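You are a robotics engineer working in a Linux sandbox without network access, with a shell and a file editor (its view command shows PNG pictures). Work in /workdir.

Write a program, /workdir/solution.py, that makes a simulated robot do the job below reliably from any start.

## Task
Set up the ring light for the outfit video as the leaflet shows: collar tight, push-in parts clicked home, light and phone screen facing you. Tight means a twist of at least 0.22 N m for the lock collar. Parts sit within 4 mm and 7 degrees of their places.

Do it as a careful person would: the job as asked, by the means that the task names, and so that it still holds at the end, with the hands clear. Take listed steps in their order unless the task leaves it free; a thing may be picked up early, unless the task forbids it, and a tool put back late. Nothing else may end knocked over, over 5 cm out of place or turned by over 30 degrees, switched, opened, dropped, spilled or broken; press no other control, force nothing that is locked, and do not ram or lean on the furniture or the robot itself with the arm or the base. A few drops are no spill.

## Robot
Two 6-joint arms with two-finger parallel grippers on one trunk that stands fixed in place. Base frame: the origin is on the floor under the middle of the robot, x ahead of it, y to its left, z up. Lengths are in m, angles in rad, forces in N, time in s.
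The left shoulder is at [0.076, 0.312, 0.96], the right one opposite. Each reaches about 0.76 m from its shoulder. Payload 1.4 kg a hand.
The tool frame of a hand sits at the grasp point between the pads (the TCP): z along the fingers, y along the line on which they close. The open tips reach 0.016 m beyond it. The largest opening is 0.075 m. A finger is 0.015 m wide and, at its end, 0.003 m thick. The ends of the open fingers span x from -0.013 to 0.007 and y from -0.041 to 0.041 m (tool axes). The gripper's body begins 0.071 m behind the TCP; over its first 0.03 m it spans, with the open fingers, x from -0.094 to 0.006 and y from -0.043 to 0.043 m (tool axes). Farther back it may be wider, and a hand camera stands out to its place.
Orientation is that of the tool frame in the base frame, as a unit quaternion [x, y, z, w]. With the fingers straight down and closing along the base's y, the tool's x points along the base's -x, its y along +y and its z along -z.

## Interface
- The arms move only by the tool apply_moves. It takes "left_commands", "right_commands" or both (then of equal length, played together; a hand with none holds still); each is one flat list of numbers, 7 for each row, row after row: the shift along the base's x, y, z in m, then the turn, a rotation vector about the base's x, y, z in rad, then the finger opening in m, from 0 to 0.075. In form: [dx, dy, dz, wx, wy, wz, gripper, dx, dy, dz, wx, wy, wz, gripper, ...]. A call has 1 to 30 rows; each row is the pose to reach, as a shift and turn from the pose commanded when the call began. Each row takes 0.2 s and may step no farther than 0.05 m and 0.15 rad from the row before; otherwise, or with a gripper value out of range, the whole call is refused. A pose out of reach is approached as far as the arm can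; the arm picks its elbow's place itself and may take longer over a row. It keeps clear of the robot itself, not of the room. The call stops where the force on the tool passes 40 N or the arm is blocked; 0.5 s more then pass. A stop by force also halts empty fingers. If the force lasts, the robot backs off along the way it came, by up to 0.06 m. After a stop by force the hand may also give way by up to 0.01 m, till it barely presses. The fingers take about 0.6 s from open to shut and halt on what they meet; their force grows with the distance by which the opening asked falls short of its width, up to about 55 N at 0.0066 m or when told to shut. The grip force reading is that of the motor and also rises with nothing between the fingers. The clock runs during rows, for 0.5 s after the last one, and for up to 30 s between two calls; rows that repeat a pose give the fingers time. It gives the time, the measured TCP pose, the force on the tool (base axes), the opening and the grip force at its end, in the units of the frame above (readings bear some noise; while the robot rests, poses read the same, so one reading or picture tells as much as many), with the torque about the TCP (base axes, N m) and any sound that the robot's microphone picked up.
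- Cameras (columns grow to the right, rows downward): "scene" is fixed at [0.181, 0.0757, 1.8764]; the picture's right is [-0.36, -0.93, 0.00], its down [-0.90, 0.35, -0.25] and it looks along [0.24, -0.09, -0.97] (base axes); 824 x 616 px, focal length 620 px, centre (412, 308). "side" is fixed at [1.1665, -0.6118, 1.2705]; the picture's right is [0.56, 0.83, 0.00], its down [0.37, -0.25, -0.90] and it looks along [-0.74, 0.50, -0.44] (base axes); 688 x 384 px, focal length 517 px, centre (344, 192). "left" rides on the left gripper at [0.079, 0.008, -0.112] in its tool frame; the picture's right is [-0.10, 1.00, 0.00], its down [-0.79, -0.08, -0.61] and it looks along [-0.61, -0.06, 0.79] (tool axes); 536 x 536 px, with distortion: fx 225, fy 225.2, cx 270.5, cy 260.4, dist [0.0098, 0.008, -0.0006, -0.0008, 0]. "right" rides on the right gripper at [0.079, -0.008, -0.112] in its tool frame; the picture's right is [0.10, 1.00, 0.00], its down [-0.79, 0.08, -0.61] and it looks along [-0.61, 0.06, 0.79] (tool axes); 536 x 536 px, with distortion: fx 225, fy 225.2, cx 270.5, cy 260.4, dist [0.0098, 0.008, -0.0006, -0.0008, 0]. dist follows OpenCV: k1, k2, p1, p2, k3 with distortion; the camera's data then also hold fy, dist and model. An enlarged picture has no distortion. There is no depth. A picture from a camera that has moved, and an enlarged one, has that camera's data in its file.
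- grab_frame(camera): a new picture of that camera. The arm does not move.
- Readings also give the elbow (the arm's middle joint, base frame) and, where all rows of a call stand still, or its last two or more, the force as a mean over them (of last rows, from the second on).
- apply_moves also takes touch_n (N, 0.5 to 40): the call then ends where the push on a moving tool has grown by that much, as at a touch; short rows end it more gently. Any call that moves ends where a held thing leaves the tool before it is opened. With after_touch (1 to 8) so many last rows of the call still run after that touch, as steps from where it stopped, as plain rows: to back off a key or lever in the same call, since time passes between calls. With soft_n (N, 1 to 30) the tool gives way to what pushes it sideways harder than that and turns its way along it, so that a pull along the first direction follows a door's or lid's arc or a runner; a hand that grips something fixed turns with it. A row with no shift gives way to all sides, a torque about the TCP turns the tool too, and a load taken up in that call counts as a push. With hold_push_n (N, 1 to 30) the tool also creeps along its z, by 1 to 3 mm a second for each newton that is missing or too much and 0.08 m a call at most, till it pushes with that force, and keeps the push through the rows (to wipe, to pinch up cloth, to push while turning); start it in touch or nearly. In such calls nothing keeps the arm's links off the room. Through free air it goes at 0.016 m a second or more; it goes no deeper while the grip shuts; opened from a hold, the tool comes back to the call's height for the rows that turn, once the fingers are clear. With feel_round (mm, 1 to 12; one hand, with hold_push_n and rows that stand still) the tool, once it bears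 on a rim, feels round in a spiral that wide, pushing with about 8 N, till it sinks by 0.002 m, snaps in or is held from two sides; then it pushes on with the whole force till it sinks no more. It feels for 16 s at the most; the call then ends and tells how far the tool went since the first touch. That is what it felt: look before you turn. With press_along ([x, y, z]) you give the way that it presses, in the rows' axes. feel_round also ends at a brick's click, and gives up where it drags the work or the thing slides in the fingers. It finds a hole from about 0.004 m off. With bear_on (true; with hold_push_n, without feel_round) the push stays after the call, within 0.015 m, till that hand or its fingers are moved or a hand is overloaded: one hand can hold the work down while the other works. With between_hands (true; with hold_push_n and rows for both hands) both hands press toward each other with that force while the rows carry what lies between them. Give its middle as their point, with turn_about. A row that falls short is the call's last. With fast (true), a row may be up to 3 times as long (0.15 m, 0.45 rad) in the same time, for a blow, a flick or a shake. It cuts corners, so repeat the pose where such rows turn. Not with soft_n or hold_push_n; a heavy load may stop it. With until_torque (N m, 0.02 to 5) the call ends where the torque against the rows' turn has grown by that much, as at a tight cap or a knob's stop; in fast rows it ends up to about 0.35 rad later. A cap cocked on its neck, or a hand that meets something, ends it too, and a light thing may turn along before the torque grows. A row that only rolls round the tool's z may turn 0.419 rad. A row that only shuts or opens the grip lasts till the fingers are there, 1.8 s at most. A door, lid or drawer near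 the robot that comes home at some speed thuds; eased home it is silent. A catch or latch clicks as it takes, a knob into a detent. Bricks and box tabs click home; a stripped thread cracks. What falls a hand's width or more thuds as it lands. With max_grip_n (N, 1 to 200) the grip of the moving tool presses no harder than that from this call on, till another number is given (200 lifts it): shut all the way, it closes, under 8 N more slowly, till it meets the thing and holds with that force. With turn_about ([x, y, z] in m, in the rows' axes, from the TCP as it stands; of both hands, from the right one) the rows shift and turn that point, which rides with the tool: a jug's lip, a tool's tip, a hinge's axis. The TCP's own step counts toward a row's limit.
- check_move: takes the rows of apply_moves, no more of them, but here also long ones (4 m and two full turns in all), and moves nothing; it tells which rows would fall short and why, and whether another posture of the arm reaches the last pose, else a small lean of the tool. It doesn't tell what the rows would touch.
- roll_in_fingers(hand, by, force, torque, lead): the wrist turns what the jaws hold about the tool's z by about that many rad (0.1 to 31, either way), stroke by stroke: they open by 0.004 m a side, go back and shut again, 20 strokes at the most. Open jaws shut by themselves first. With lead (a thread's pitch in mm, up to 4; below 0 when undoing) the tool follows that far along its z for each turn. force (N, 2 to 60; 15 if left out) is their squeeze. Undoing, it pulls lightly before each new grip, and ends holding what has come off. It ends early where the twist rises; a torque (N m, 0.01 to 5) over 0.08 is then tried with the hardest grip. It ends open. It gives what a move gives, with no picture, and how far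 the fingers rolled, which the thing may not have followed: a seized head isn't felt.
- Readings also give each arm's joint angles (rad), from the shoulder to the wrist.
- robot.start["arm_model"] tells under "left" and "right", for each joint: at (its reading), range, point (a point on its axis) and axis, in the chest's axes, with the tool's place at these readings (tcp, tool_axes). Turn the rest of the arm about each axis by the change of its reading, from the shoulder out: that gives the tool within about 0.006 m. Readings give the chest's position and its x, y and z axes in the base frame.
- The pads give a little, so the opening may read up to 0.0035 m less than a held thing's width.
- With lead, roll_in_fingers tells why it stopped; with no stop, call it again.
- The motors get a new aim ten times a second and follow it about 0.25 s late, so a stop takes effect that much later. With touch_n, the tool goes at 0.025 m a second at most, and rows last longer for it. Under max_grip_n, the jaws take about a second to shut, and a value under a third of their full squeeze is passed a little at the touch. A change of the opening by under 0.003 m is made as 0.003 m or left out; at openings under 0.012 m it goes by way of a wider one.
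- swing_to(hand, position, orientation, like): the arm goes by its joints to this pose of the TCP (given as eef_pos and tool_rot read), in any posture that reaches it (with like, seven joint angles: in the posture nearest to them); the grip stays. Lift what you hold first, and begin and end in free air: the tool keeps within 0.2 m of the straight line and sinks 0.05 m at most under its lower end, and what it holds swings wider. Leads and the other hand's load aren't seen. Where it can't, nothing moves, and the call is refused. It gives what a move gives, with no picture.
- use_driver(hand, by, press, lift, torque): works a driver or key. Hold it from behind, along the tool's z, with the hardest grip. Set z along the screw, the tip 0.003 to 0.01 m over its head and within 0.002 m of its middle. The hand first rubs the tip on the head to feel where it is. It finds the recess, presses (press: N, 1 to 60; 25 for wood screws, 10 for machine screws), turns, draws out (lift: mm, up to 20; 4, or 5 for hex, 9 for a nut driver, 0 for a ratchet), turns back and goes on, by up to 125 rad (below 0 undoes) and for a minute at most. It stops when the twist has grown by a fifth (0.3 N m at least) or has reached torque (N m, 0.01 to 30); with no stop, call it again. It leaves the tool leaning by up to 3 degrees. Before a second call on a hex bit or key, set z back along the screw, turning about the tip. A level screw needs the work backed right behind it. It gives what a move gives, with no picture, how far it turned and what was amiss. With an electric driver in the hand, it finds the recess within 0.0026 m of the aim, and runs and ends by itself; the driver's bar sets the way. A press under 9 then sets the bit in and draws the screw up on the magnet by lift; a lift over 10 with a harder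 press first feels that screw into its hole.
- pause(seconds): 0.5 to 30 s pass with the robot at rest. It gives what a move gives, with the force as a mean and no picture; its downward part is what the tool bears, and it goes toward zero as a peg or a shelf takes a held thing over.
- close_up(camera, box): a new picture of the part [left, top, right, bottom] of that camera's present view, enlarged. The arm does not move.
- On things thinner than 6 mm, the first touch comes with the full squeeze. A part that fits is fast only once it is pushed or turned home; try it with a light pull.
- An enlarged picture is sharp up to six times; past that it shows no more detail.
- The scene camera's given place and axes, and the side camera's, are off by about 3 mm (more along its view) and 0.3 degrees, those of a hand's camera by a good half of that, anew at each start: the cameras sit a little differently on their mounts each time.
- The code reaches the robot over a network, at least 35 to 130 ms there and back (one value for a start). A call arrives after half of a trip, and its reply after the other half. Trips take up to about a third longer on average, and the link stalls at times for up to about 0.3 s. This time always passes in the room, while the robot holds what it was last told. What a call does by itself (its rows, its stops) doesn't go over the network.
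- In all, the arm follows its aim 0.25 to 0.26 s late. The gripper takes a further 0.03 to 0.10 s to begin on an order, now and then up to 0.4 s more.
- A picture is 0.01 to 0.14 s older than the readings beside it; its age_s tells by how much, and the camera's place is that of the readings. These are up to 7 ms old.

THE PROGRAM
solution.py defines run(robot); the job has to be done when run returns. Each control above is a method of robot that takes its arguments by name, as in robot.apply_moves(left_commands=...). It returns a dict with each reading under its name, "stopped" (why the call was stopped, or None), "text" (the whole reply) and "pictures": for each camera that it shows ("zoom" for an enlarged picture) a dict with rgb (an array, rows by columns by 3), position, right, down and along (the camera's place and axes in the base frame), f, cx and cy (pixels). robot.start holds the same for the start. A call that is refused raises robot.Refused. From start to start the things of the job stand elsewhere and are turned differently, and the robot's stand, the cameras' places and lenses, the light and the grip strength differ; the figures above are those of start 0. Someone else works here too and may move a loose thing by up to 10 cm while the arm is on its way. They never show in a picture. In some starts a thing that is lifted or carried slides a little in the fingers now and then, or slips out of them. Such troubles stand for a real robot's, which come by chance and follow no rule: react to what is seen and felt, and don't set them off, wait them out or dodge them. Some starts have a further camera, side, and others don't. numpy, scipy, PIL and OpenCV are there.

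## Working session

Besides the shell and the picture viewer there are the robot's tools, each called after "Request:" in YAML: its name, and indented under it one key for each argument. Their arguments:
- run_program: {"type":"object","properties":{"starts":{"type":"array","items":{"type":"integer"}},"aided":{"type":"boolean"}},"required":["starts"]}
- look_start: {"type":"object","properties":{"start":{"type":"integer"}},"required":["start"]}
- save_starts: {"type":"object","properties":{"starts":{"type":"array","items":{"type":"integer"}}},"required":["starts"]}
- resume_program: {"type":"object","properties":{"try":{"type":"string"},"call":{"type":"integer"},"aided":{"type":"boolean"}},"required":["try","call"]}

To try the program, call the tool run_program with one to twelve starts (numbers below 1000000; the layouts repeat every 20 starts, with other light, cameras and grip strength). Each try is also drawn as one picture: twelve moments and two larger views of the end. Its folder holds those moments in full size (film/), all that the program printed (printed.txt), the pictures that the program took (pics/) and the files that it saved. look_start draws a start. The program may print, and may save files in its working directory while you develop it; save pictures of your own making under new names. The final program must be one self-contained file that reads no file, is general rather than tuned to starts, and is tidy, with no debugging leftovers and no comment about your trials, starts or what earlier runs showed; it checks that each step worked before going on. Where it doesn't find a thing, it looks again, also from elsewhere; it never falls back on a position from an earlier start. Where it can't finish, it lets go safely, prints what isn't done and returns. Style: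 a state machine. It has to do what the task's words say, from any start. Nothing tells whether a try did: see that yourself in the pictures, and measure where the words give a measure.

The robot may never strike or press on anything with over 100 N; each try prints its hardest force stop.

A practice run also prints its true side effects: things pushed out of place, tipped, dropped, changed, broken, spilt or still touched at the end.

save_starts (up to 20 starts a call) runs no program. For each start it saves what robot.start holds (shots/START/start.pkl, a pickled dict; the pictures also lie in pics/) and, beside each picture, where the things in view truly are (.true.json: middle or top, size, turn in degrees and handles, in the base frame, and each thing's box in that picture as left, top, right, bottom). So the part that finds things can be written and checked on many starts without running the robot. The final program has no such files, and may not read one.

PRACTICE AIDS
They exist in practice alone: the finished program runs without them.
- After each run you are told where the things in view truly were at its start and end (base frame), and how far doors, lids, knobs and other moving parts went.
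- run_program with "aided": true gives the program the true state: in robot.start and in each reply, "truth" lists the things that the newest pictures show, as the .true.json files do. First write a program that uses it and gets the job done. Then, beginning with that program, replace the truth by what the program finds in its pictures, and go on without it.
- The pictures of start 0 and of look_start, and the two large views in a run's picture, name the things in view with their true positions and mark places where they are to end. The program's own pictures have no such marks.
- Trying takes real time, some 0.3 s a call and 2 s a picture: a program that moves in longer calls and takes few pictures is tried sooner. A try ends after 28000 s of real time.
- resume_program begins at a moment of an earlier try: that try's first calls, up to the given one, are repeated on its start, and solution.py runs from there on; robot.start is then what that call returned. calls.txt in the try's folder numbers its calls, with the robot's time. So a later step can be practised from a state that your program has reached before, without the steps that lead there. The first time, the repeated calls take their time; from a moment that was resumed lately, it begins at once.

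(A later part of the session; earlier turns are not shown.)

View /workdir/runs/051_start134/film.png

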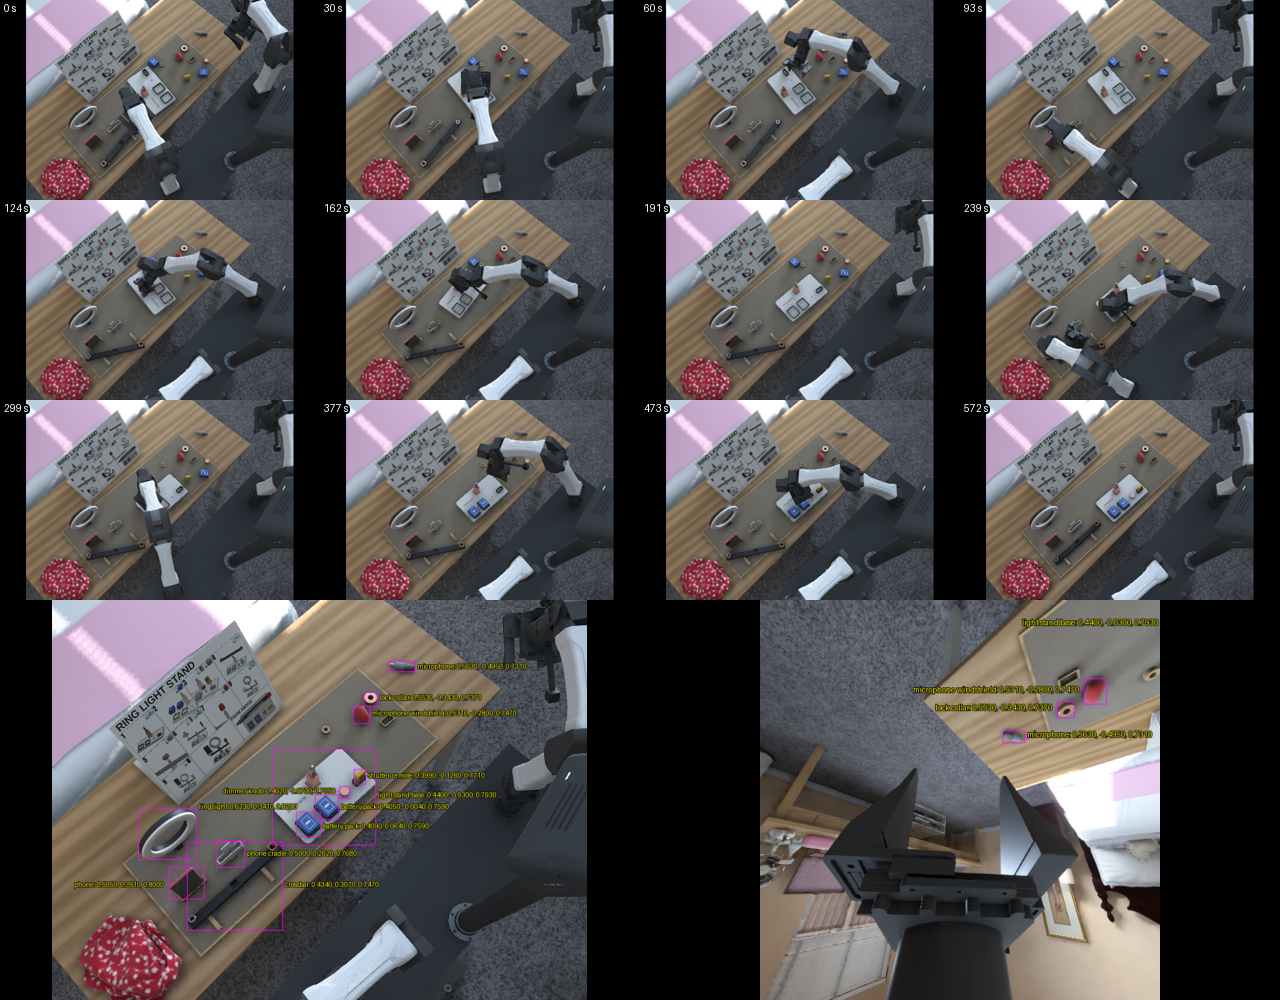

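View /workdir/runs/051_start150/film.png

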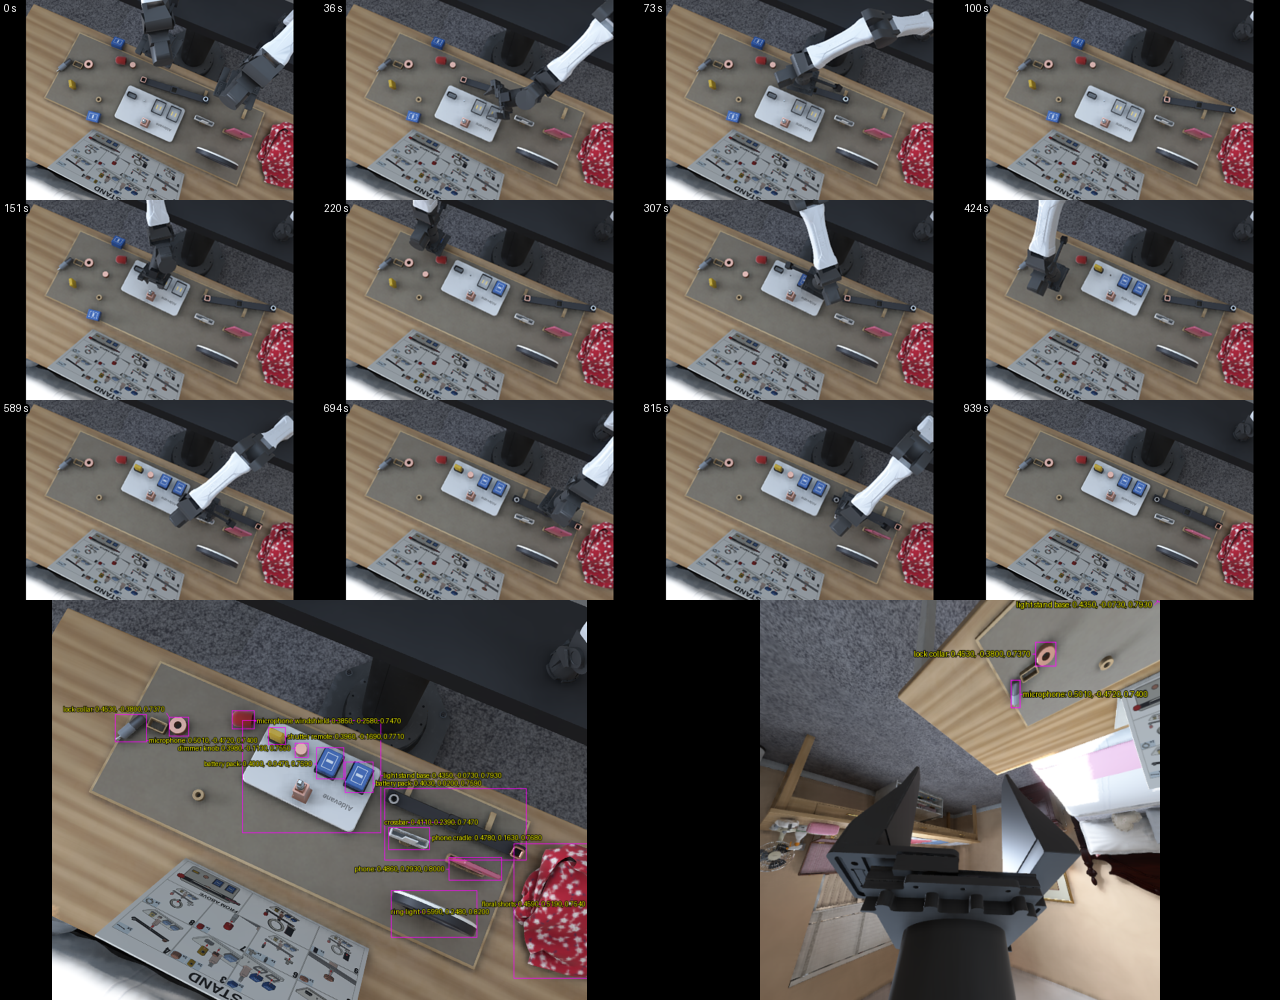

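View /workdir/runs/051_start133/film.png

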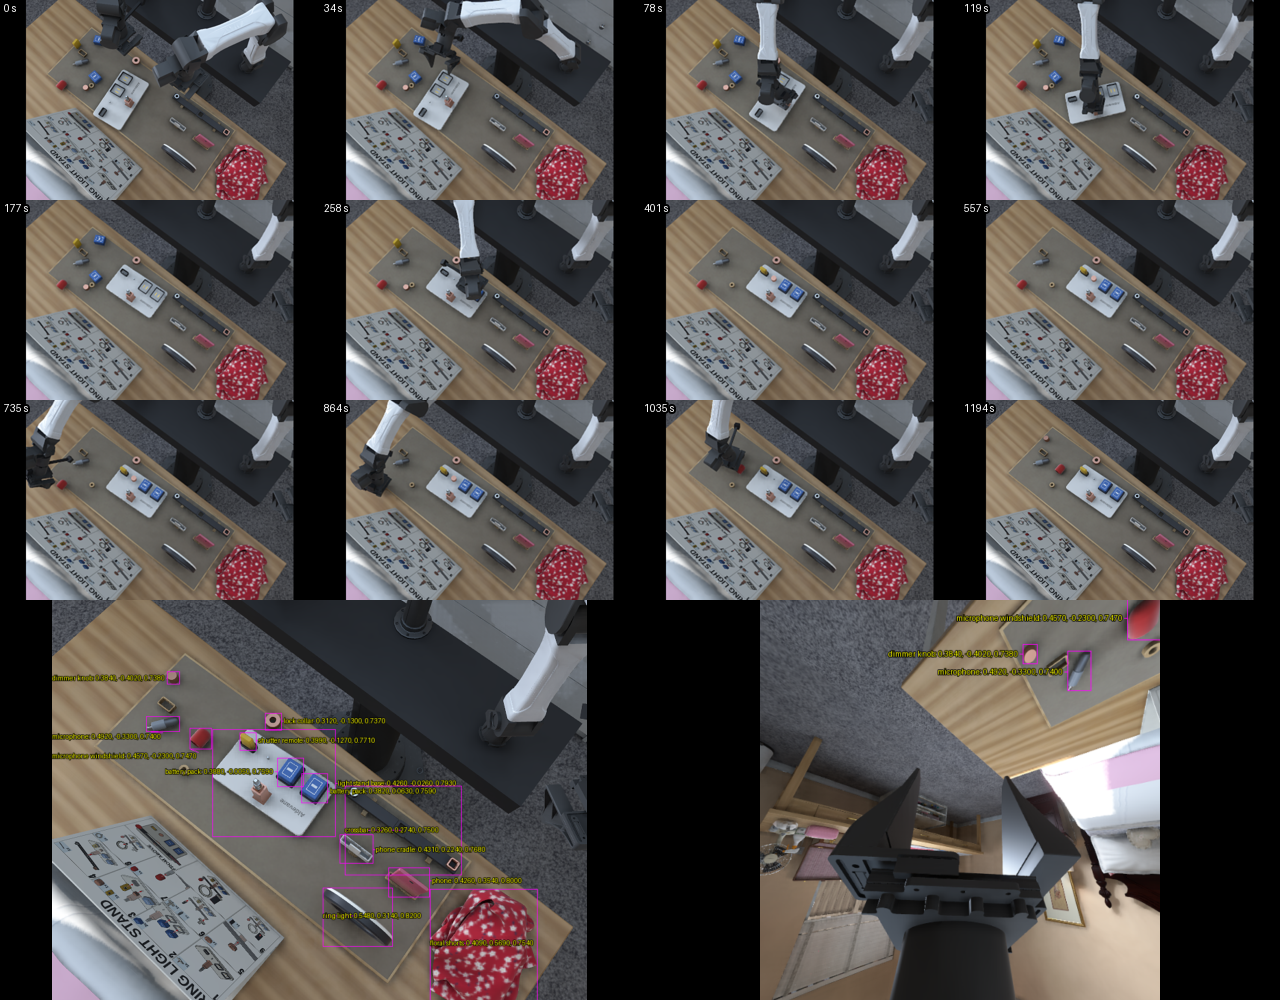

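View /workdir/runs/051_start137/film.png

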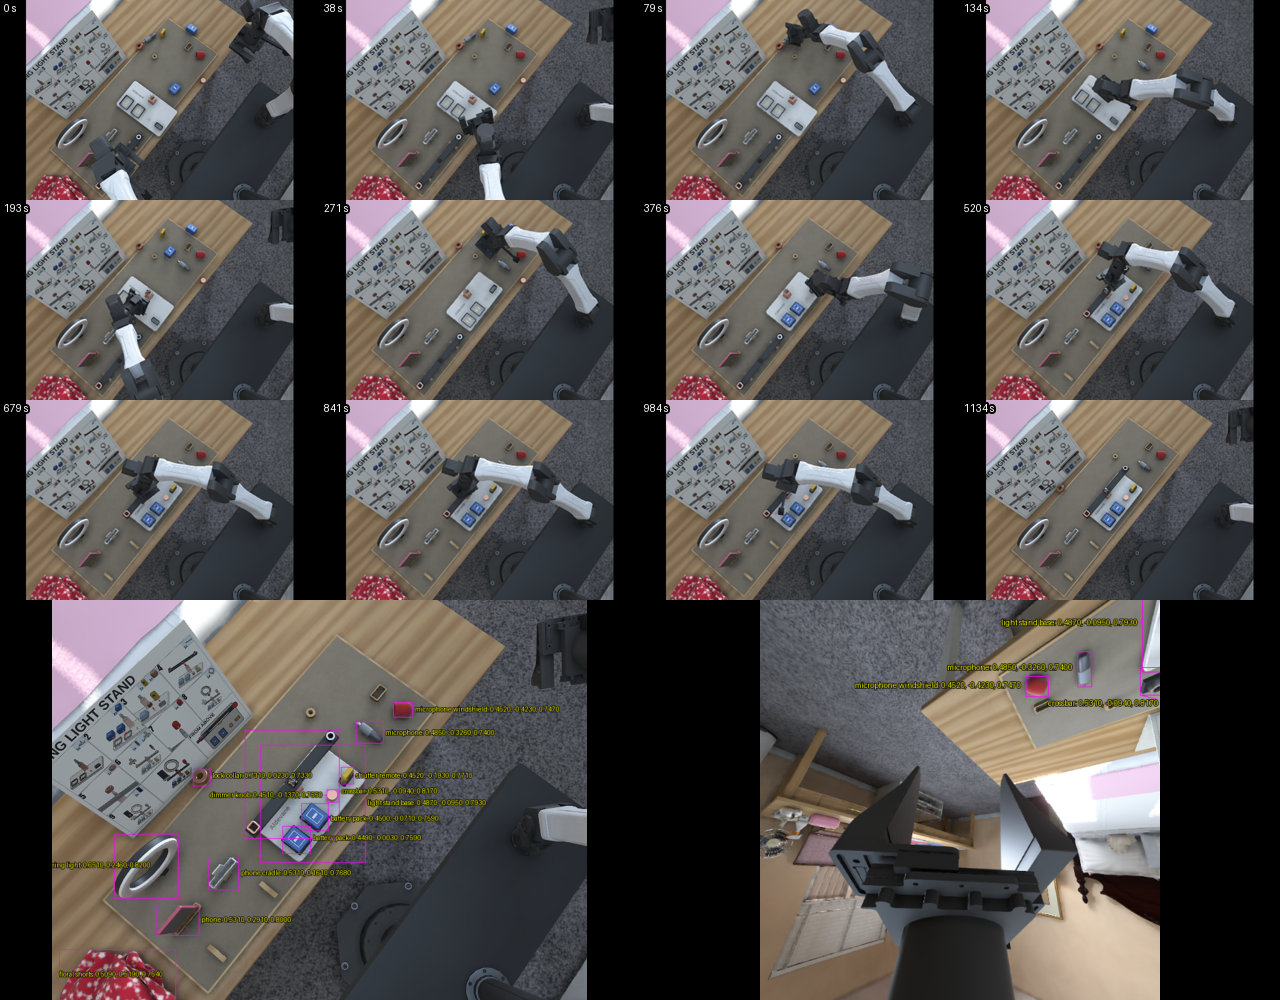

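```bash
cd /workdir; cat src/f_plan.py src/j_screw.py
```

```text
# ---------------------------------------------------------------------------------------------------------------------
# Choosing grips

STAND_OFF = .055
LIFT = .035
RELAY_COST = 6.
AWKWARD = 8.
GRAZE = -.003
SKEWS = np.radians([0, -16, 16, -32, 32])
NO_POINTS = np.zeros((0, 3))


def backed(tool, distance):
    return tool @ shift(-distance * UP)


def jaw_room(width):
    return min(width + (.018 if width > .01 else .028), OPEN)


def resting(world, shape, T):
    """The poses T, raised or lowered onto the floor, or for the crossbar onto its two low rests."""
    points = apply(T, shape.cloud)
    local = apply(inv(world.board.pose()), points)[..., None, :2] / MM
    on_rest = (abs(local - np.array(RESTS)[:, :2]) < REST_SIZE[:2]).all(-1).any(-1) & (shape is CROSSBAR.shape)
    return raised(T, (world.floor(points, 0) + REST_SIZE[2] * MM * on_rest - points[..., 2]).max(-1))


def free_places(world, thing, ups, yaws, count, keep_out=NO_POINTS):
    """For each way of lying, a few roomy poses on the board within easy reach, with their costs."""
    board, half, cell = world.board.pose(), BOARD.shape.high[:2], .004
    points = apply(inv(board), np.r_[world.obstacles(without=[thing]), keep_out])
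    lowest, overhang = (.007, .045) if thing.kind is CROSSBAR else (.003, -.012)
    points = points[(points[:, 2] > lowest) & (points[:, 2] < .15) & (abs(points[:, :2]) < half + .08).all(1), :2]

    def cells(xy):
        return tuple(np.moveaxis(((xy + half + .08) / cell).astype(int), -1, 0))

    free = np.ones(np.add(cells(half + .08), 1), 'u1')
    free[cells(points)] = 0
    room = cv2.distanceTransform(free, cv2.DIST_L2, 5) * cell
    spots = np.stack(np.meshgrid(np.arange(-.42, .421, .01), np.arange(-.14, .141, .01), 0), -1).reshape(-1, 3)
    placed = apply(board, spots)
    reach = np.min([norm(placed[:, :2] - arm.shoulder[:2]) for arm in world.arms], 0)
    remoteness = 15 * (abs(reach - .4) - .03).clip(0) + norm(placed - thing.middle())
    poses, costs = [], []
    for up, yaw in itertools.product(ups, yaws):
        T = turn(2, yaw) @ upright(up) @ shift(-thing.shape.middle)
        outline = np.unique((apply(T, thing.shape.cloud)[:, :2] / .008).round(), axis=0) * .008
        inside = np.flatnonzero((np.maximum(-spots[:, :2] - outline.min(0), spots[:, :2] + outline.max(0)) < half + overhang).all(1))
        gaps = room[cells(spots[inside, None, :2] + outline)].min(1)
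        prices = np.where(gaps > .011, remoteness[inside] + .05 / gaps.clip(.001, .05) - 1, np.inf)
        for _ in range(count):
            if np.isfinite(prices).any():
                spot = spots[inside[prices.argmin()]]
                poses.append(resting(world, thing.shape, board @ shift(spot) @ T))
                costs.append(prices.min())
                prices[norm(spots[inside] - spot) < .07] = np.inf
    return np.reshape(poses, (-1, 4, 4)), np.array(costs)


def makeshift_grips(thing, arms):
    """Grips within reach that sit higher on the thing, or are skewed about the vertical so that the pads' edges take it."""
    T, (grips, widths, costs, _) = thing.pose(), thing.kind.grips
    tools, cloud = T @ grips, apply(T, thing.shape.cloud)
    pads = shift(tools[:, :3, 3] + .008 * tools[:, :3, 2])
    for skew, lift in list(itertools.product(SKEWS, (0, .004)))[1:]:
        turned = raised(pads @ turn(2, skew) @ inv(pads) @ tools, lift)
        reached = np.any([np.isfinite(strain(arm.solve(turned))) for arm in arms], 0)
        for k in np.flatnonzero(reached & (abs(tools[:, 2, 1]) < .3) & (tools[:, 2, 2] < -.3)):
            x, y, z = apply(inv(turned[k]), cloud).T
            between = y[(z < .015) & (x < .005) & (x > z - .023)]
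            if len(between) > 6 and widths[k] - .001 < np.ptp(between) < OPEN - .01:
                tool = turned[k] @ shift([0, (between.min() + between.max()) / 2, 0])
                if hand_hulls(jaw_room(np.ptp(between))).gap(tool, cloud, .005) > .0035:
                    yield inv(T) @ tool, np.ptp(between), costs[k] + 2 + 12 * abs(skew) + 300 * lift, True, skew


@dataclass
class Leg:
    """One pick and place: the arm, its tool's pose in the thing's frame, and which goal or stopover the thing goes to."""
    arm: Arm
    grip: np.ndarray
    width: float
    skew: float = 0.
    goal: int = 0
    stopover: np.ndarray = None


class Planner:
    """Finds the cheapest chain of grips that takes a thing to one of the goal poses; clearances are checked lazily."""

    def __init__(self, world, thing, goals, rise=LIFT, goal_costs=0., seating=False, tilt_cost=1.5, makeshift=False, without=None):
        self.world, self.thing, self.tilt_cost, self.goals, self.chain = world, thing, tilt_cost, len(goals), []
        if not len(goals):
            raise Setback(f'there is no room for the {thing.name}')
        held = isinstance(thing.parent, Arm)
        self.arms = [thing.parent] if held else world.arms
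        offers = [(inv(thing.local), thing.parent.width, 0., False, 0.)] if held else self.offers(makeshift)
        self.grips, self.widths, self.grip_costs, rough, self.skews = map(np.array, zip(*offers))
        self.cloud = world.obstacles(without=[thing, without])
        self.poses, self.rises = [thing.pose(), *goals], [LIFT] + [rise] * len(goals)
        self.costs = np.array([self.reach(T, height) for T, height in zip(self.poses, self.rises)])
        self.costs[1:] += np.reshape(goal_costs, (-1, 1)) + np.tile(np.where(rough & seating, np.inf, 0), len(self.arms))
        self.checked = set()
        if held:
            self.costs[0], self.checked = 0, {(0, 0)}

    def offers(self, makeshift):
        """The grips to choose from, each with its width, cost, roughness and skew."""
        thing = self.thing
        nearer = min(self.arms, key=lambda arm: norm(arm.shoulder - thing.middle()))
        thing.spin_toward(UP if abs(thing.pose()[2, 2]) < .97 else thing.middle() - nearer.shoulder)
        found = [(*offer, 0.) for offer in zip(*thing.kind.grips)]
        return found + list(makeshift_grips(thing, self.arms)) if makeshift else found

    def reach(self, T, rise):
        """Cost of each arm's grips on the thing at T, by reach and height over the floor."""
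        tools = T @ self.grips
        costs = np.full((len(self.arms), len(tools)), np.inf, 'f4')
        useful = np.flatnonzero(tools[:, 2, 2] < .25)
        lowest = (tools[useful, 2, :3] @ hand_hulls(self.widths.min()).corners.T).min(1) + tools[useful, 2, 3]
        useful = useful[lowest > self.world.floor(T[:3, 3]) + GRAZE - BOARD_HEIGHT * (T is self.poses[0])]
        for row, arm in zip(costs, self.arms):
            cost = strain(arm.solve(tools[useful]))
            k = useful[np.isfinite(cost)]
            nearby = np.maximum(strain(arm.solve(backed(tools[k], STAND_OFF))), strain(arm.solve(raised(tools[k], rise))))
            row[k] = cost[np.isfinite(cost)] + .3 * nearby + self.grip_costs[k] / 2 + self.tilt_cost * (1 + tools[k, 2, 2])
            row[k] += self.world.snag_costs(tools[k])
        return costs.ravel()

    def check(self, place, choice):
        """Add the cost of poor clearance to a grip at a place."""
        if (place, choice) in self.checked:
            return
        self.checked.add((place, choice))
        arm, k = self.arms[choice // len(self.grips)], choice % len(self.grips)
        tool, rise = self.poses[place] @ self.grips[k], self.rises[place]
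        gap = self.world.gap([(hand_hulls(self.widths[k] + slack), tool) for slack in (0, .008)], self.cloud, .012)
        for T in (tool, backed(tool, STAND_OFF / 2), backed(tool, STAND_OFF), raised(tool, rise / 2), raised(tool, rise)):
            if gap < GRAZE:
                break
            pieces = arm.body(arm.true_links(arm.solve(T)), jaw_room(self.widths[k]))
            gap = min(gap, self.world.floor_gap(pieces) + .005, *(hulls.gap(at, self.cloud, .012) for hulls, at in pieces))
        self.costs[place, choice] += np.interp(gap, (GRAZE, .001, .002, .004, .007, .012), (30, 9, 4, 1.5, .5, 0), left=np.inf)

    def add_stopovers(self, poses, costs):
        self.poses += list(poses)
        self.rises += [LIFT] * len(poses)
        self.costs = np.concatenate([self.costs] + [[self.reach(T, LIFT) + cost / 2] for T, cost in zip(poses, costs)])

    def cheapest(self, relays):
        """The cheapest chain by present costs, as (from, grip, to) legs."""
        goals, stops = self.costs[1:1 + self.goals], self.costs[1 + self.goals:]
        onward, offers = [goals.min(0)], [None]
        for _ in range(relays):
            offers.append((stops + onward[-1]).min(1, keepdims=True) + RELAY_COST)
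            onward.append(np.minimum(onward[0], (stops + offers[-1]).min(0)))
        chain, place = [], 0
        for depth in range(relays, -1, -1):
            choice = (self.costs[place] + onward[depth]).argmin()
            if not np.isfinite(self.costs[place, choice] + onward[depth][choice]):
                return []
            if onward[depth][choice] == onward[0][choice]:
                return chain + [(place, choice, 1 + goals[:, choice].argmin())]
            chain.append((place, choice, 1 + self.goals + (stops[:, choice] + offers[depth][:, 0]).argmin()))
            place = chain[-1][2]

    def price(self, chain):
        return sum(self.costs[a, k] + self.costs[b, k] + RELAY_COST for a, k, b in chain) - RELAY_COST if chain else np.inf

    def search(self, relays, rounds):
        best = []
        for n in range(rounds):
            chain = self.cheapest(relays)
            if self.price(best) <= self.price(chain) + .1 + .004 * n:
                break
            for a, choice, b in chain:
                self.check(a, choice)
                self.check(b, choice)
            best = min(best, chain, key=self.price)
        return best

    def solve(self, stopovers=None):
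        """Find the best chain and return its price; stopovers gives the poses where the thing may be set down on its way."""
        self.chain = self.search(0, 1500)
        if stopovers and self.price(self.chain) > RELAY_COST + 6:
            poses, costs = stopovers()
            if len(poses):
                for choice in np.flatnonzero(np.isfinite(self.costs[0])):
                    self.check(0, choice)
                self.add_stopovers(poses, costs)
                self.chain = min(self.chain, self.search(2, 400), key=self.price) or self.search(4, 600)
        return self.price(self.chain)

    def awkward(self):
        """Whether the chain's first pick is a poor one."""
        return not self.chain or self.costs[self.chain[0][:2]] > AWKWARD

    def leg(self):
        """The first leg of the best chain."""
        if not self.chain and not np.isfinite(self.solve()):
            raise Setback(f'no grip reaches the {self.thing.name}')
        _, choice, place = self.chain[0]
        arm, k = self.arms[choice // len(self.grips)], choice % len(self.grips)
        return Leg(arm, self.grips[k], self.widths[k], self.skews[k], place - 1, self.poses[place] if len(self.chain) > 1 else None)
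# ---------------------------------------------------------------------------------------------------------------------
# Screwing the collar down, stroke by stroke

STROKE_STEP = PI / 24
LONGEST_STROKE = 20
GENTLE_STROKE = 1.7
MOST_STROKES = 45
COLLAR_DOWN = .0863
COLLAR_WIDTH = .037
COLLAR_JAWS = .056
TIGHT_READING = .42


def collar_grips(yaws, tilt):
    """Tool poses about the collar's foot that keep the fingertips above the crossbar."""
    return shift((.0065 + .007 * abs(np.sin(tilt))) * UP) @ turn(2, yaws) @ turn(1, PI - tilt) @ shift(-FINGERTIP)


def plan_stroke(world, foot):
    """The arm, lean and yaws of a long and easy clockwise stroke round a point."""
    yaws, offers = np.arange(3 * PI / 2, -3 * PI / 2, -STROKE_STEP), []
    for arm, tilt in itertools.product(world.arms, np.radians([0, 10, 20, 30])):
        tools = shift(foot) @ collar_grips(yaws, tilt)
        strains = np.maximum(strain(arm.solve(tools)), strain(arm.solve(raised(tools, .02))))
        for count in range(4, LONGEST_STROKE + 1, 2):
            costs = np.lib.stride_tricks.sliding_window_view(strains, count + 1).max(1) + 40 / count + 4 * tilt
            offers += [(costs[k], arm, tilt, yaws[k:k + count + 1]) for k in np.argsort(costs)[:6] if np.isfinite(costs[k])]
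    clouds = {arm: world.obstacles(without=[thing for thing in world.things if thing.kind is COLLAR]) for arm in world.arms}
    for _, arm, tilt, yaws in sorted(offers, key=lambda offer: offer[0]):
        if all(world.arm_gap(arm, q, clouds[arm], .05) > .003 for q in arm.solve(shift(foot) @ collar_grips(yaws[::2], tilt))):
            return arm, tilt, yaws
    raise Setback('no hand can turn the collar')


def bears_twist(arm, foot):
    """Lean on the gripped collar with a set torque; whether the wrist's reading stays well above tight."""
    steady, lead = 0, TIGHT_READING + .18
    for _ in range(14):
        arm.drag = np.array([0, 0, 0, 0, 0, 1.])
        if arm.follow([arm.q] * 3, pushes=[wrench(ORIGIN, foot, -UP * lead)] * 3, free=False):
            break
        reading = (arm.torque + cross(arm.pose()[:3, 3] - foot, arm.force))[2]
        log('TWIST', reading, arm.width)
        steady = steady + 1 if reading > TIGHT_READING and abs(arm.width - COLLAR_WIDTH) < .004 else 0
        if steady == 2:
            return True
        lead += .02 * (reading < TIGHT_READING + .03)
    return False


def screw_down(world, collar):
    """Run the collar down its thread, the last turn slowly, until it is tight on the crossbar."""
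    base = collar.parent

    def foot():
        return apply(base.pose(), np.array(POST) * MM + collar.local[2, 3] * UP)

    def tool(yaw, height=0.):
        return shift(foot() + height * UP) @ collar_grips(yaw, tilt)

    arm, tilt, yaws = plan_stroke(world, foot())
    world.park(world.other(arm))
    world.travel(arm, arm.solve(tool(yaws[0], .04)), COLLAR_JAWS)
    stopped, heights = None, []
    for _ in range(MOST_STROKES):
        collar.loosen([.1, .1, .7], .2)
        base.loosen([.5, .5, .1], [.1, .1, .5])
        if collar not in world.look(arm.camera, base, collar):
            raise Setback('the collar is not on its thread')
        heights.append(collar.local[2, 3] - COLLAR_DOWN)
        log('COLLAR', heights[-1] * 1e3, stopped)
        gentle = bool(stopped) or heights[-1] < .0016
        arm.line(tool(yaws[0]), .008)
        arm.settle(tool(yaws[0]), .002, .0015, .03, tries=2)
        arm.work_fingers(0., max_grip_n=200. if gentle else 20.)
        stroke = np.linspace(yaws[0], max(yaws[-1], yaws[0] - GENTLE_STROKE), 30) if gentle else yaws
        stalled = len(heights) > 3 and heights[-4] - heights[-1] < .0005
        tight = False
        if abs(arm.width - COLLAR_WIDTH) < .004:
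            pushes = [wrench(-3 * UP * (stalled and heights[-1] > .006), foot())] * len(stroke[1:])
            stopped = arm.follow(arm.solve(tool(stroke[1:])), pushes=pushes, free=False, until_torque=.3 if gentle else .2)
            tight = gentle and (stopped or stalled) and heights[-1] < .0025 and bears_twist(arm, foot())
        arm.work_fingers(COLLAR_JAWS)
        if tight:
            arm.line(raised(arm.pose(), .05), .01)
            return
        turned = (yaws[0] - heading(arm.pose() @ turn(1, PI)) + 1) % (2 * PI) - 1
        arm.follow(arm.solve(tool(np.linspace(yaws[0] - turned, yaws[0], 2 + int(abs(turned) / STROKE_STEP)), .004)))
    raise Setback('the collar does not tighten')
```

```bash
cd /workdir; cat src/h_work.py
```

```text
# ---------------------------------------------------------------------------------------------------------------------
# Handling one part

PUSHES = (14., 20., 26., 32.)
FIRST_PUSH = 7.
LONGEST_LEAD = .105
BACK_LEAN = .06
HOLDER_DEPTH = .014
MOST_DOUBT = .00085
SETTLED_FIT = .65


@dataclass
class Seat:
    """Where a part goes on its host and how far it goes in. Without a click, it is home within the slack of that."""
    host: Thing
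    place: tuple
    depth: float
    clicks: bool = True
    slack: float = .0025
    backrest: bool = False

    def pose(self):
        return self.host.pose() @ shift(np.array(self.place) * MM)

    def offsets(self, part):
        """How far the part lies beside and above its place, and by what angle it is off."""
        T = inv(self.pose()) @ part.pose()
        angle = np.arccos(min(T[2, 2], 1)) if part.kind.round else min(norm(untwist(T @ spin)[3:]) for spin in part.kind.symmetries)
        return norm(T[:2, 3]), T[2, 3], angle

    def holds(self, part):
        aside, height, tilt = self.offsets(part)
        return aside < (.007 if height < .003 else .004) and height < self.depth - .0005 and tilt < .2

    def takes(self, part):
        """Whether a part in the fingers seems to have found the seat; the deeper it is, the less its side view counts."""
        aside, height, tilt = self.offsets(part)
        leeway = .0016 if height > self.depth - .004 else .005 if height > .003 or self.backrest else .01
        return aside < leeway and tilt < .2

    def keeps(self, height):
        """Whether a part may be let go at this height over its place."""
        return height < (max(self.depth / 2, .0065) if self.clicks else self.slack)

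    def lean(self, part):
        """How far the part leans toward the back."""
        return self.pose()[:3, 1] @ part.pose()[:3, 2]


class Hands:
    def __init__(self, world):
        self.world = world

    def calibrate(self, thing):
        """Learn both arms' errors by looking at a thing from several sides."""
        world = self.world
        for arm in world.arms:
            postures = []

            def unlike_before(ways, q):
                return sum(3 * np.exp(-((q - earlier)[:, 3:] ** 2).sum(1)) for earlier in postures) + .5 * ways[:, 2]

            for distance in (.32, .26, .22):
                q = world.vantage(arm, thing.middle(), distance, unlike_before)
                if q is not None:
                    world.travel(arm, q)
                    world.look(arm.camera, thing)
                    postures.append(q)
            world.park(arm)

    def grip(self, thing, leg):
        """Go to the thing by sight and grip it."""
        world, arm = self.world, leg.arm
        planned = thing.pose()

        def grip():
            thing.spin_toward(planned[:3, 0])
            return thing.pose() @ leg.grip

        world.park(world.other(arm))
        world.travel(arm, arm.solve(backed(grip(), STAND_OFF)), jaw_room(leg.width))
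        for distance, drift in ((STAND_OFF, 3), (.022, .7)):
            if distance < STAND_OFF:
                arm.line(backed(grip(), distance), .016)
            thing.loosen([drift, drift, .5], np.array([1, 1, 2]) * min(1, .03 / thing.shape.radius))
            if not world.look(arm.camera, thing):
                thing.examined = False
                raise Setback(f'the {thing.name} is not where it was')
        arm.line(grip(), .008)
        arm.settle(grip())
        arm.work_fingers(0., max_grip_n=thing.kind.squeeze)
        if not -thing.kind.squash - .006 - .04 * abs(leg.skew) < arm.width - leg.width < .005:
            arm.work_fingers(jaw_room(max(leg.width, arm.width)))
            raise Setback(f'the fingers missed the {thing.name}')
        thing.hang_on(arm)
        if leg.skew:
            swing = np.r_[ORIGIN, UP * leg.skew / 2]
            thing.put(twist(swing, arm.pose()[:3, 3]) @ thing.pose(), 2, 1, arm)
            thing.allow(swing, arm.pose()[:3, 3])
        arm.held, arm.weight, arm.held_width = thing, thing.kind.mass * GRAVITY, arm.width
        thing.loosen([1.5, 2, 1], [2, 3, 3], arm.pose(), arm.pose()[:3, 3])
        if thing.kind.thin and leg.width < .01:
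            thing.tie(arm, arm.pose() @ inv(leg.grip), [np.inf, .5, np.inf], [.4, np.inf, .4], arm.pose(), arm.pose()[:3, 3])

    def take(self, thing, leg):
        """Grip the thing and lift it, till it is seen to be clear of what it stood in."""
        self.grip(thing, leg)
        arm, top = leg.arm, thing.middle()[2] + LIFT
        for _ in range(3):
            arm.line(raised(arm.pose(), min(top - thing.middle()[2], LIFT)), .01)
            self.check_hold(arm)
            if thing.middle()[2] > top - .012:
                break

    def check_hold(self, arm, host=None, focus=None):
        """See how the held thing lies in the fingers now, and where it is against its host."""
        world, thing = self.world, arm.held
        thing.loosen([1, .2, 1], [.3, 2, .3], arm.pose(), arm.pose()[:3, 3])
        seen = world.look(arm.camera, *filter(None, (host, thing)), focus=focus) if arm.holds_on() else []
        if thing not in seen and not self.find_in_hand(arm):
            raise Setback(f'the {thing.name} is not in the fingers')
        if host and host not in seen and not (world.look(arm.camera, host, host.parent or host) or host in self.side_look(arm, host, thing)):
            raise Setback(f'the {host.name} is not where it was')

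    def find_in_hand(self, arm):
        """Look for the held thing as if it had slid or swung a good way in the fingers, with the other hand too if need be."""
        thing = arm.held
        thing.loosen([5, 1, 5], [3, 12, 3], arm.pose(), arm.pose()[:3, 3])
        looks = [lambda: self.world.look(arm.camera, thing), lambda: self.side_look(arm, thing)]
        return arm.holds_on() and any(look() for look in looks[::-1 if thing.kind.thin else 1])

    def side_look(self, arm, *things):
        """Look at things by this hand with the other hand's camera. Returns those that were seen."""
        watcher = self.watcher(arm, arm.held.middle())
        seen = self.world.look(watcher.camera, *things) if watcher else []
        self.world.park(self.world.other(arm))
        return seen

    def second_look(self, thing, seat):
        """Look at a part from somewhere else, and also whether it has settled in its seat. Returns whether it was seen."""
        world = self.world
        thing.jolt(1.5)
        arm = world.visit(thing.middle(), .16 + thing.shape.radius / 2, lambda ways, _: 3 * (ways[:, 2] + .6) ** 2)
        view = arm and world.picture(arm.camera, np.r_[world.corners(seat.host), world.corners(thing)], .015)
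        if not view:
            return False
        world.sight(view, seat.host)
        home = min(seat.pose() @ thing.kind.symmetries, key=lambda T: abs(T - thing.pose()).sum())
        expected = world.fit(view, thing)
        settled = fit_shape(view, thing.shape, home, thing.shape.spread(3, home), world.screens(arm.camera, thing))
        if settled and settled.merit > max(SETTLED_FIT, expected.merit + .08 if expected else 0):
            thing.put(settled.T, 2, 2, seat.host)
        return bool(world.sight(view, thing))

    def get_clear(self, arm):
        """After a setback: note what the hand has lost, and lift it or draw it back from the work."""
        world, thing = self.world, arm.held
        if thing and (thing.kind is BASE or not arm.holds_on()):
            thing.hang_on(None)
            arm.held, thing.known = None, thing.kind is BASE
        if not arm.held and arm.opening < arm.width + .008:
            arm.work_fingers(jaw_room(max(arm.width, .02)))
        if world.arm_gap(arm, arm.q, world.obstacles(arm), enough=.03) < .02:
            with contextlib.suppress(Setback):
                arm.line(raised(arm.pose(), .05) if arm.held else backed(arm.pose(), STAND_OFF), .01)
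        if arm.held:
            self.find_in_hand(arm)

    def tool_for(self, arm, T):
        """The tool pose that brings the held thing to T."""
        return T @ inv(arm.held.local)

    def let_go(self, arm, seat=None):
        """Open the fingers and draw the hand back. What is loose before a backrest is nudged onto that, or it might topple."""
        thing, width = arm.held, arm.width
        thing.hang_on(seat and seat.host)
        arm.held = None
        arm.slacken()
        if seat and seat.backrest and width < .02:
            T = seat.pose()
            way = (BACK_LEAN - seat.lean(thing)) * (arm.pose()[2, 3] - T[2, 3])
            arm.work_fingers(width + .006)
            with contextlib.suppress(Setback):
                arm.line(shift(T[:3, 1] * (way + .003)) @ arm.pose(), .003, free=False)
            arm.slacken()
            thing.put(T, 1.5, 1.5, seat.host)
        arm.work_fingers(jaw_room(width + thing.kind.squash))
        thing.loosen(1, 2 * min(1., .03 / thing.shape.radius))
        arm.line(backed(arm.pose(), STAND_OFF), .01)

    def set_down(self, arm, T):
        """Put the held thing down at T."""
        world, thing = self.world, arm.held
        world.travel(arm, arm.solve(self.tool_for(arm, raised(T, LIFT))), pace=.024)
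        thing.loosen([1, .2, 1], [.3, 2, .3], arm.pose(), arm.pose()[:3, 3])
        if not world.look(arm.camera, thing):
            self.find_in_hand(arm)
        arm.line(self.tool_for(arm, raised(T, .008)), .008)
        arm.line(self.tool_for(arm, raised(T, -.004)), .003, free=False)
        self.let_go(arm)
        thing.loosen(2, 3)
        if not world.look(arm.camera, thing):
            raise Setback(f'the {thing.name} did not stay where it was put')

    def put_down(self, arm):
        """Put the held thing down wherever its present grip allows."""
        thing = arm.held
        places, costs = free_places(self.world, thing, thing.kind.rests, np.arange(12) * PI / 6, 2)
        self.set_down(arm, places[Planner(self.world, thing, places, LIFT, costs).leg().goal])

    def put_away(self, arm):
        """Put the held thing back in its holder, or down if it has none."""
        world, thing = self.world, arm.held
        if thing.kind not in HOLDERS:
            return self.put_down(arm)
        if not find_board(world, Chart(world, world.scene)):
            raise Setback('the board is not where it was')
        holder = Seat(world.board, HOLDERS[thing.kind], HOLDER_DEPTH, False, .005)
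        if not np.isfinite(Planner(world, thing, [holder.pose()], holder.depth + .03).solve()):
            raise Setback(f'the {thing.name} can be brought neither to its seat nor to its holder')
        self.insert(arm, holder, np.eye(4))
        self.let_go(arm)

    def relay(self, thing, leg, T):
        """Move a thing to T; from a skewed grip, in which it may have swung round, to wherever it can then be put."""
        self.take(thing, leg)
        if leg.skew:
            self.put_down(leg.arm)
        else:
            self.set_down(leg.arm, T)

    def line_up(self, arm, seat, spin, careful):
        """Bring the held part just over its seat by sight, with the other hand's camera too if one view leaves doubt."""
        world, thing = self.world, arm.held

        def tool(height):
            ahead = seat.backrest * np.interp(height, (.004, .03), (0, .025))
            return self.tool_for(arm, seat.pose() @ shift([0, -ahead, seat.depth + height]) @ spin)

        def focus():
            return np.r_[world.corners(thing), apply(seat.pose() @ spin, thing.shape.hulls.corners)]

        def settle(height, across):
            arm.settle(tool(height), across, .002, .015, thing.local[:3, 3])

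        world.travel(arm, arm.solve(tool(.03)), pace=.024)
        seat.host.loosen([.5, .5, .1], [.1, .1, .2])
        self.check_hold(arm, seat.host)
        if world.gap([(hand_hulls(arm.width), tool(-seat.depth))], world.obstacles(arm, [thing])) < GRAZE - .002:
            raise Setback(f'the hand has no room to seat the {thing.name}')
        arm.line(tool(.01), .006)
        settle(.01, .0015)
        self.check_hold(arm, seat.host, focus=focus())
        doubt = world.doubt(thing, seat.host, thing.pose()[:3, 3])
        log('DOUBT', doubt * 1e3)
        watcher = (careful or thing.kind.thin or doubt > MOST_DOUBT) and self.watcher(arm, raised(seat.pose(), seat.depth)[:3, 3])
        if watcher:
            if thing.kind.thin:
                thing.loosen([3, 0, 3], [0, 4, 0], arm.pose(), arm.pose()[:3, 3])
            world.look(watcher.camera, seat.host, thing, focus=focus())
        arm.line(tool(.004), .005)
        world.look(arm.camera, seat.host, thing, focus=focus())
        if watcher:
            world.look(watcher.camera, seat.host, thing, focus=focus())
            world.park(watcher)
        settle(.004, .0006)

    def watcher(self, arm, point):
        """Bring the other hand's camera to where it sees the point from the side. Returns that arm, if it got there."""
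        world, other = self.world, self.world.other(arm)
        own = unit(point - arm.camera.pose()[:3, 3])
        for distance in (.17, .33):
            q = world.vantage(other, point, distance, lambda ways, _: 5 * (ways @ own) ** 2 + 2 * ways[:, 2] ** 2)
            if q is not None:
                with contextlib.suppress(NoWay):
                    world.travel(other, q)
                    return other
        return None

    def height_over(self, thing, seat):
        return (inv(seat.pose()) @ thing.pose())[2, 3]

    def push(self, arm, point, way, forces, may_creep=False):
        """Press straight down through a point, harder and harder until a click is heard, then ease off.

        The force comes from a command that leads the hand. Where it may lead no farther, the robot can creep on by itself.
        """
        world, start = self.world, arm.pose()
        q, force = arm.solve(raised(start, -way)), 0.
        per_newton = arm.give(q, wrench(-UP, point)) - arm.give(q, NO_WRENCH)
        lead = difference(arm.tool(q + per_newton), arm.tool(q))
        most = LONGEST_LEAD / max(norm(lead[:3]), .3 * norm(lead[3:]))
        arm.slacken()
        for wanted in forces:
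            led, creeps = min(wanted, most), may_creep and wanted > most
            steps = [*np.linspace(force, led, 2 + int((led - force) / 3))[1:]] + [led] * (8 if creeps else 1)
            options = {'hold_push_n': min(wanted, 30.), 'press_along': [0, 0, -1]} if creeps else {}
            arm.drag = np.sign(per_newton)
            stopped = arm.follow([q] * len(steps), pushes=[wrench(-UP * f, point) for f in steps], free=False, **options)
            force, most = (0., .6 * led) if stopped else (led, most)
            moved = arm.pose()[:3, 3] - start[:3, 3]
            if world.clicked or norm(moved[:2]) > .012 or -moved[2] > way + .016 or wanted >= most and not may_creep:
                break
        arm.slacken(arm.solve(raised(start, max(moved[2] + .002, -way))))
        return world.clicked

    def insert(self, arm, seat, spin):
        """Lower the held part into its seat and push it home. Returns whether it clicked."""
        world, thing = self.world, arm.held
        for attempt in range(4):
            self.line_up(arm, seat, spin, attempt > 0)
            world.clicked = False
            arm.line(raised(arm.pose(), -self.height_over(thing, seat)), .003, free=False)
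            if world.clicked or self.push(arm, thing.pose()[:3, 3], self.height_over(thing, seat), [FIRST_PUSH]):
                return True
            self.check_hold(arm, seat.host)
            height = self.height_over(thing, seat)
            log('HEIGHT', difference(thing.pose(), seat.pose() @ spin) * 1e3)
            if seat.takes(thing):
                if seat.clicks and self.push(arm, thing.pose()[:3, 3], height, PUSHES):
                    return True
                if height > seat.slack - .0005:
                    if not seat.clicks and self.push(arm, thing.pose()[:3, 3], height, PUSHES[:1]):
                        return True
                    self.check_hold(arm, seat.host)
                    height = self.height_over(thing, seat)
                    log('HEIGHT', difference(thing.pose(), seat.pose() @ spin) * 1e3)
                if seat.keeps(height) and seat.takes(thing):
                    return False
            arm.line(raised(arm.pose(), seat.depth - height + .012), .006)
        raise Setback(f'the {thing.name} does not go in')

    def press(self, thing, seat):
        """Take a part that sits in its seat anew, as nearly from above as can be, and push it home. Returns whether it clicked."""
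        leg = Planner(self.world, thing, [thing.pose()], seating=True, tilt_cost=12.).leg()
        self.grip(thing, leg)
        way = max(self.height_over(thing, seat), 0)
        clicked = self.push(leg.arm, thing.pose()[:3, 3], way, (FIRST_PUSH, *PUSHES)[:None if seat.clicks else 2], True)
        self.let_go(leg.arm, seat)
        return clicked, leg
```

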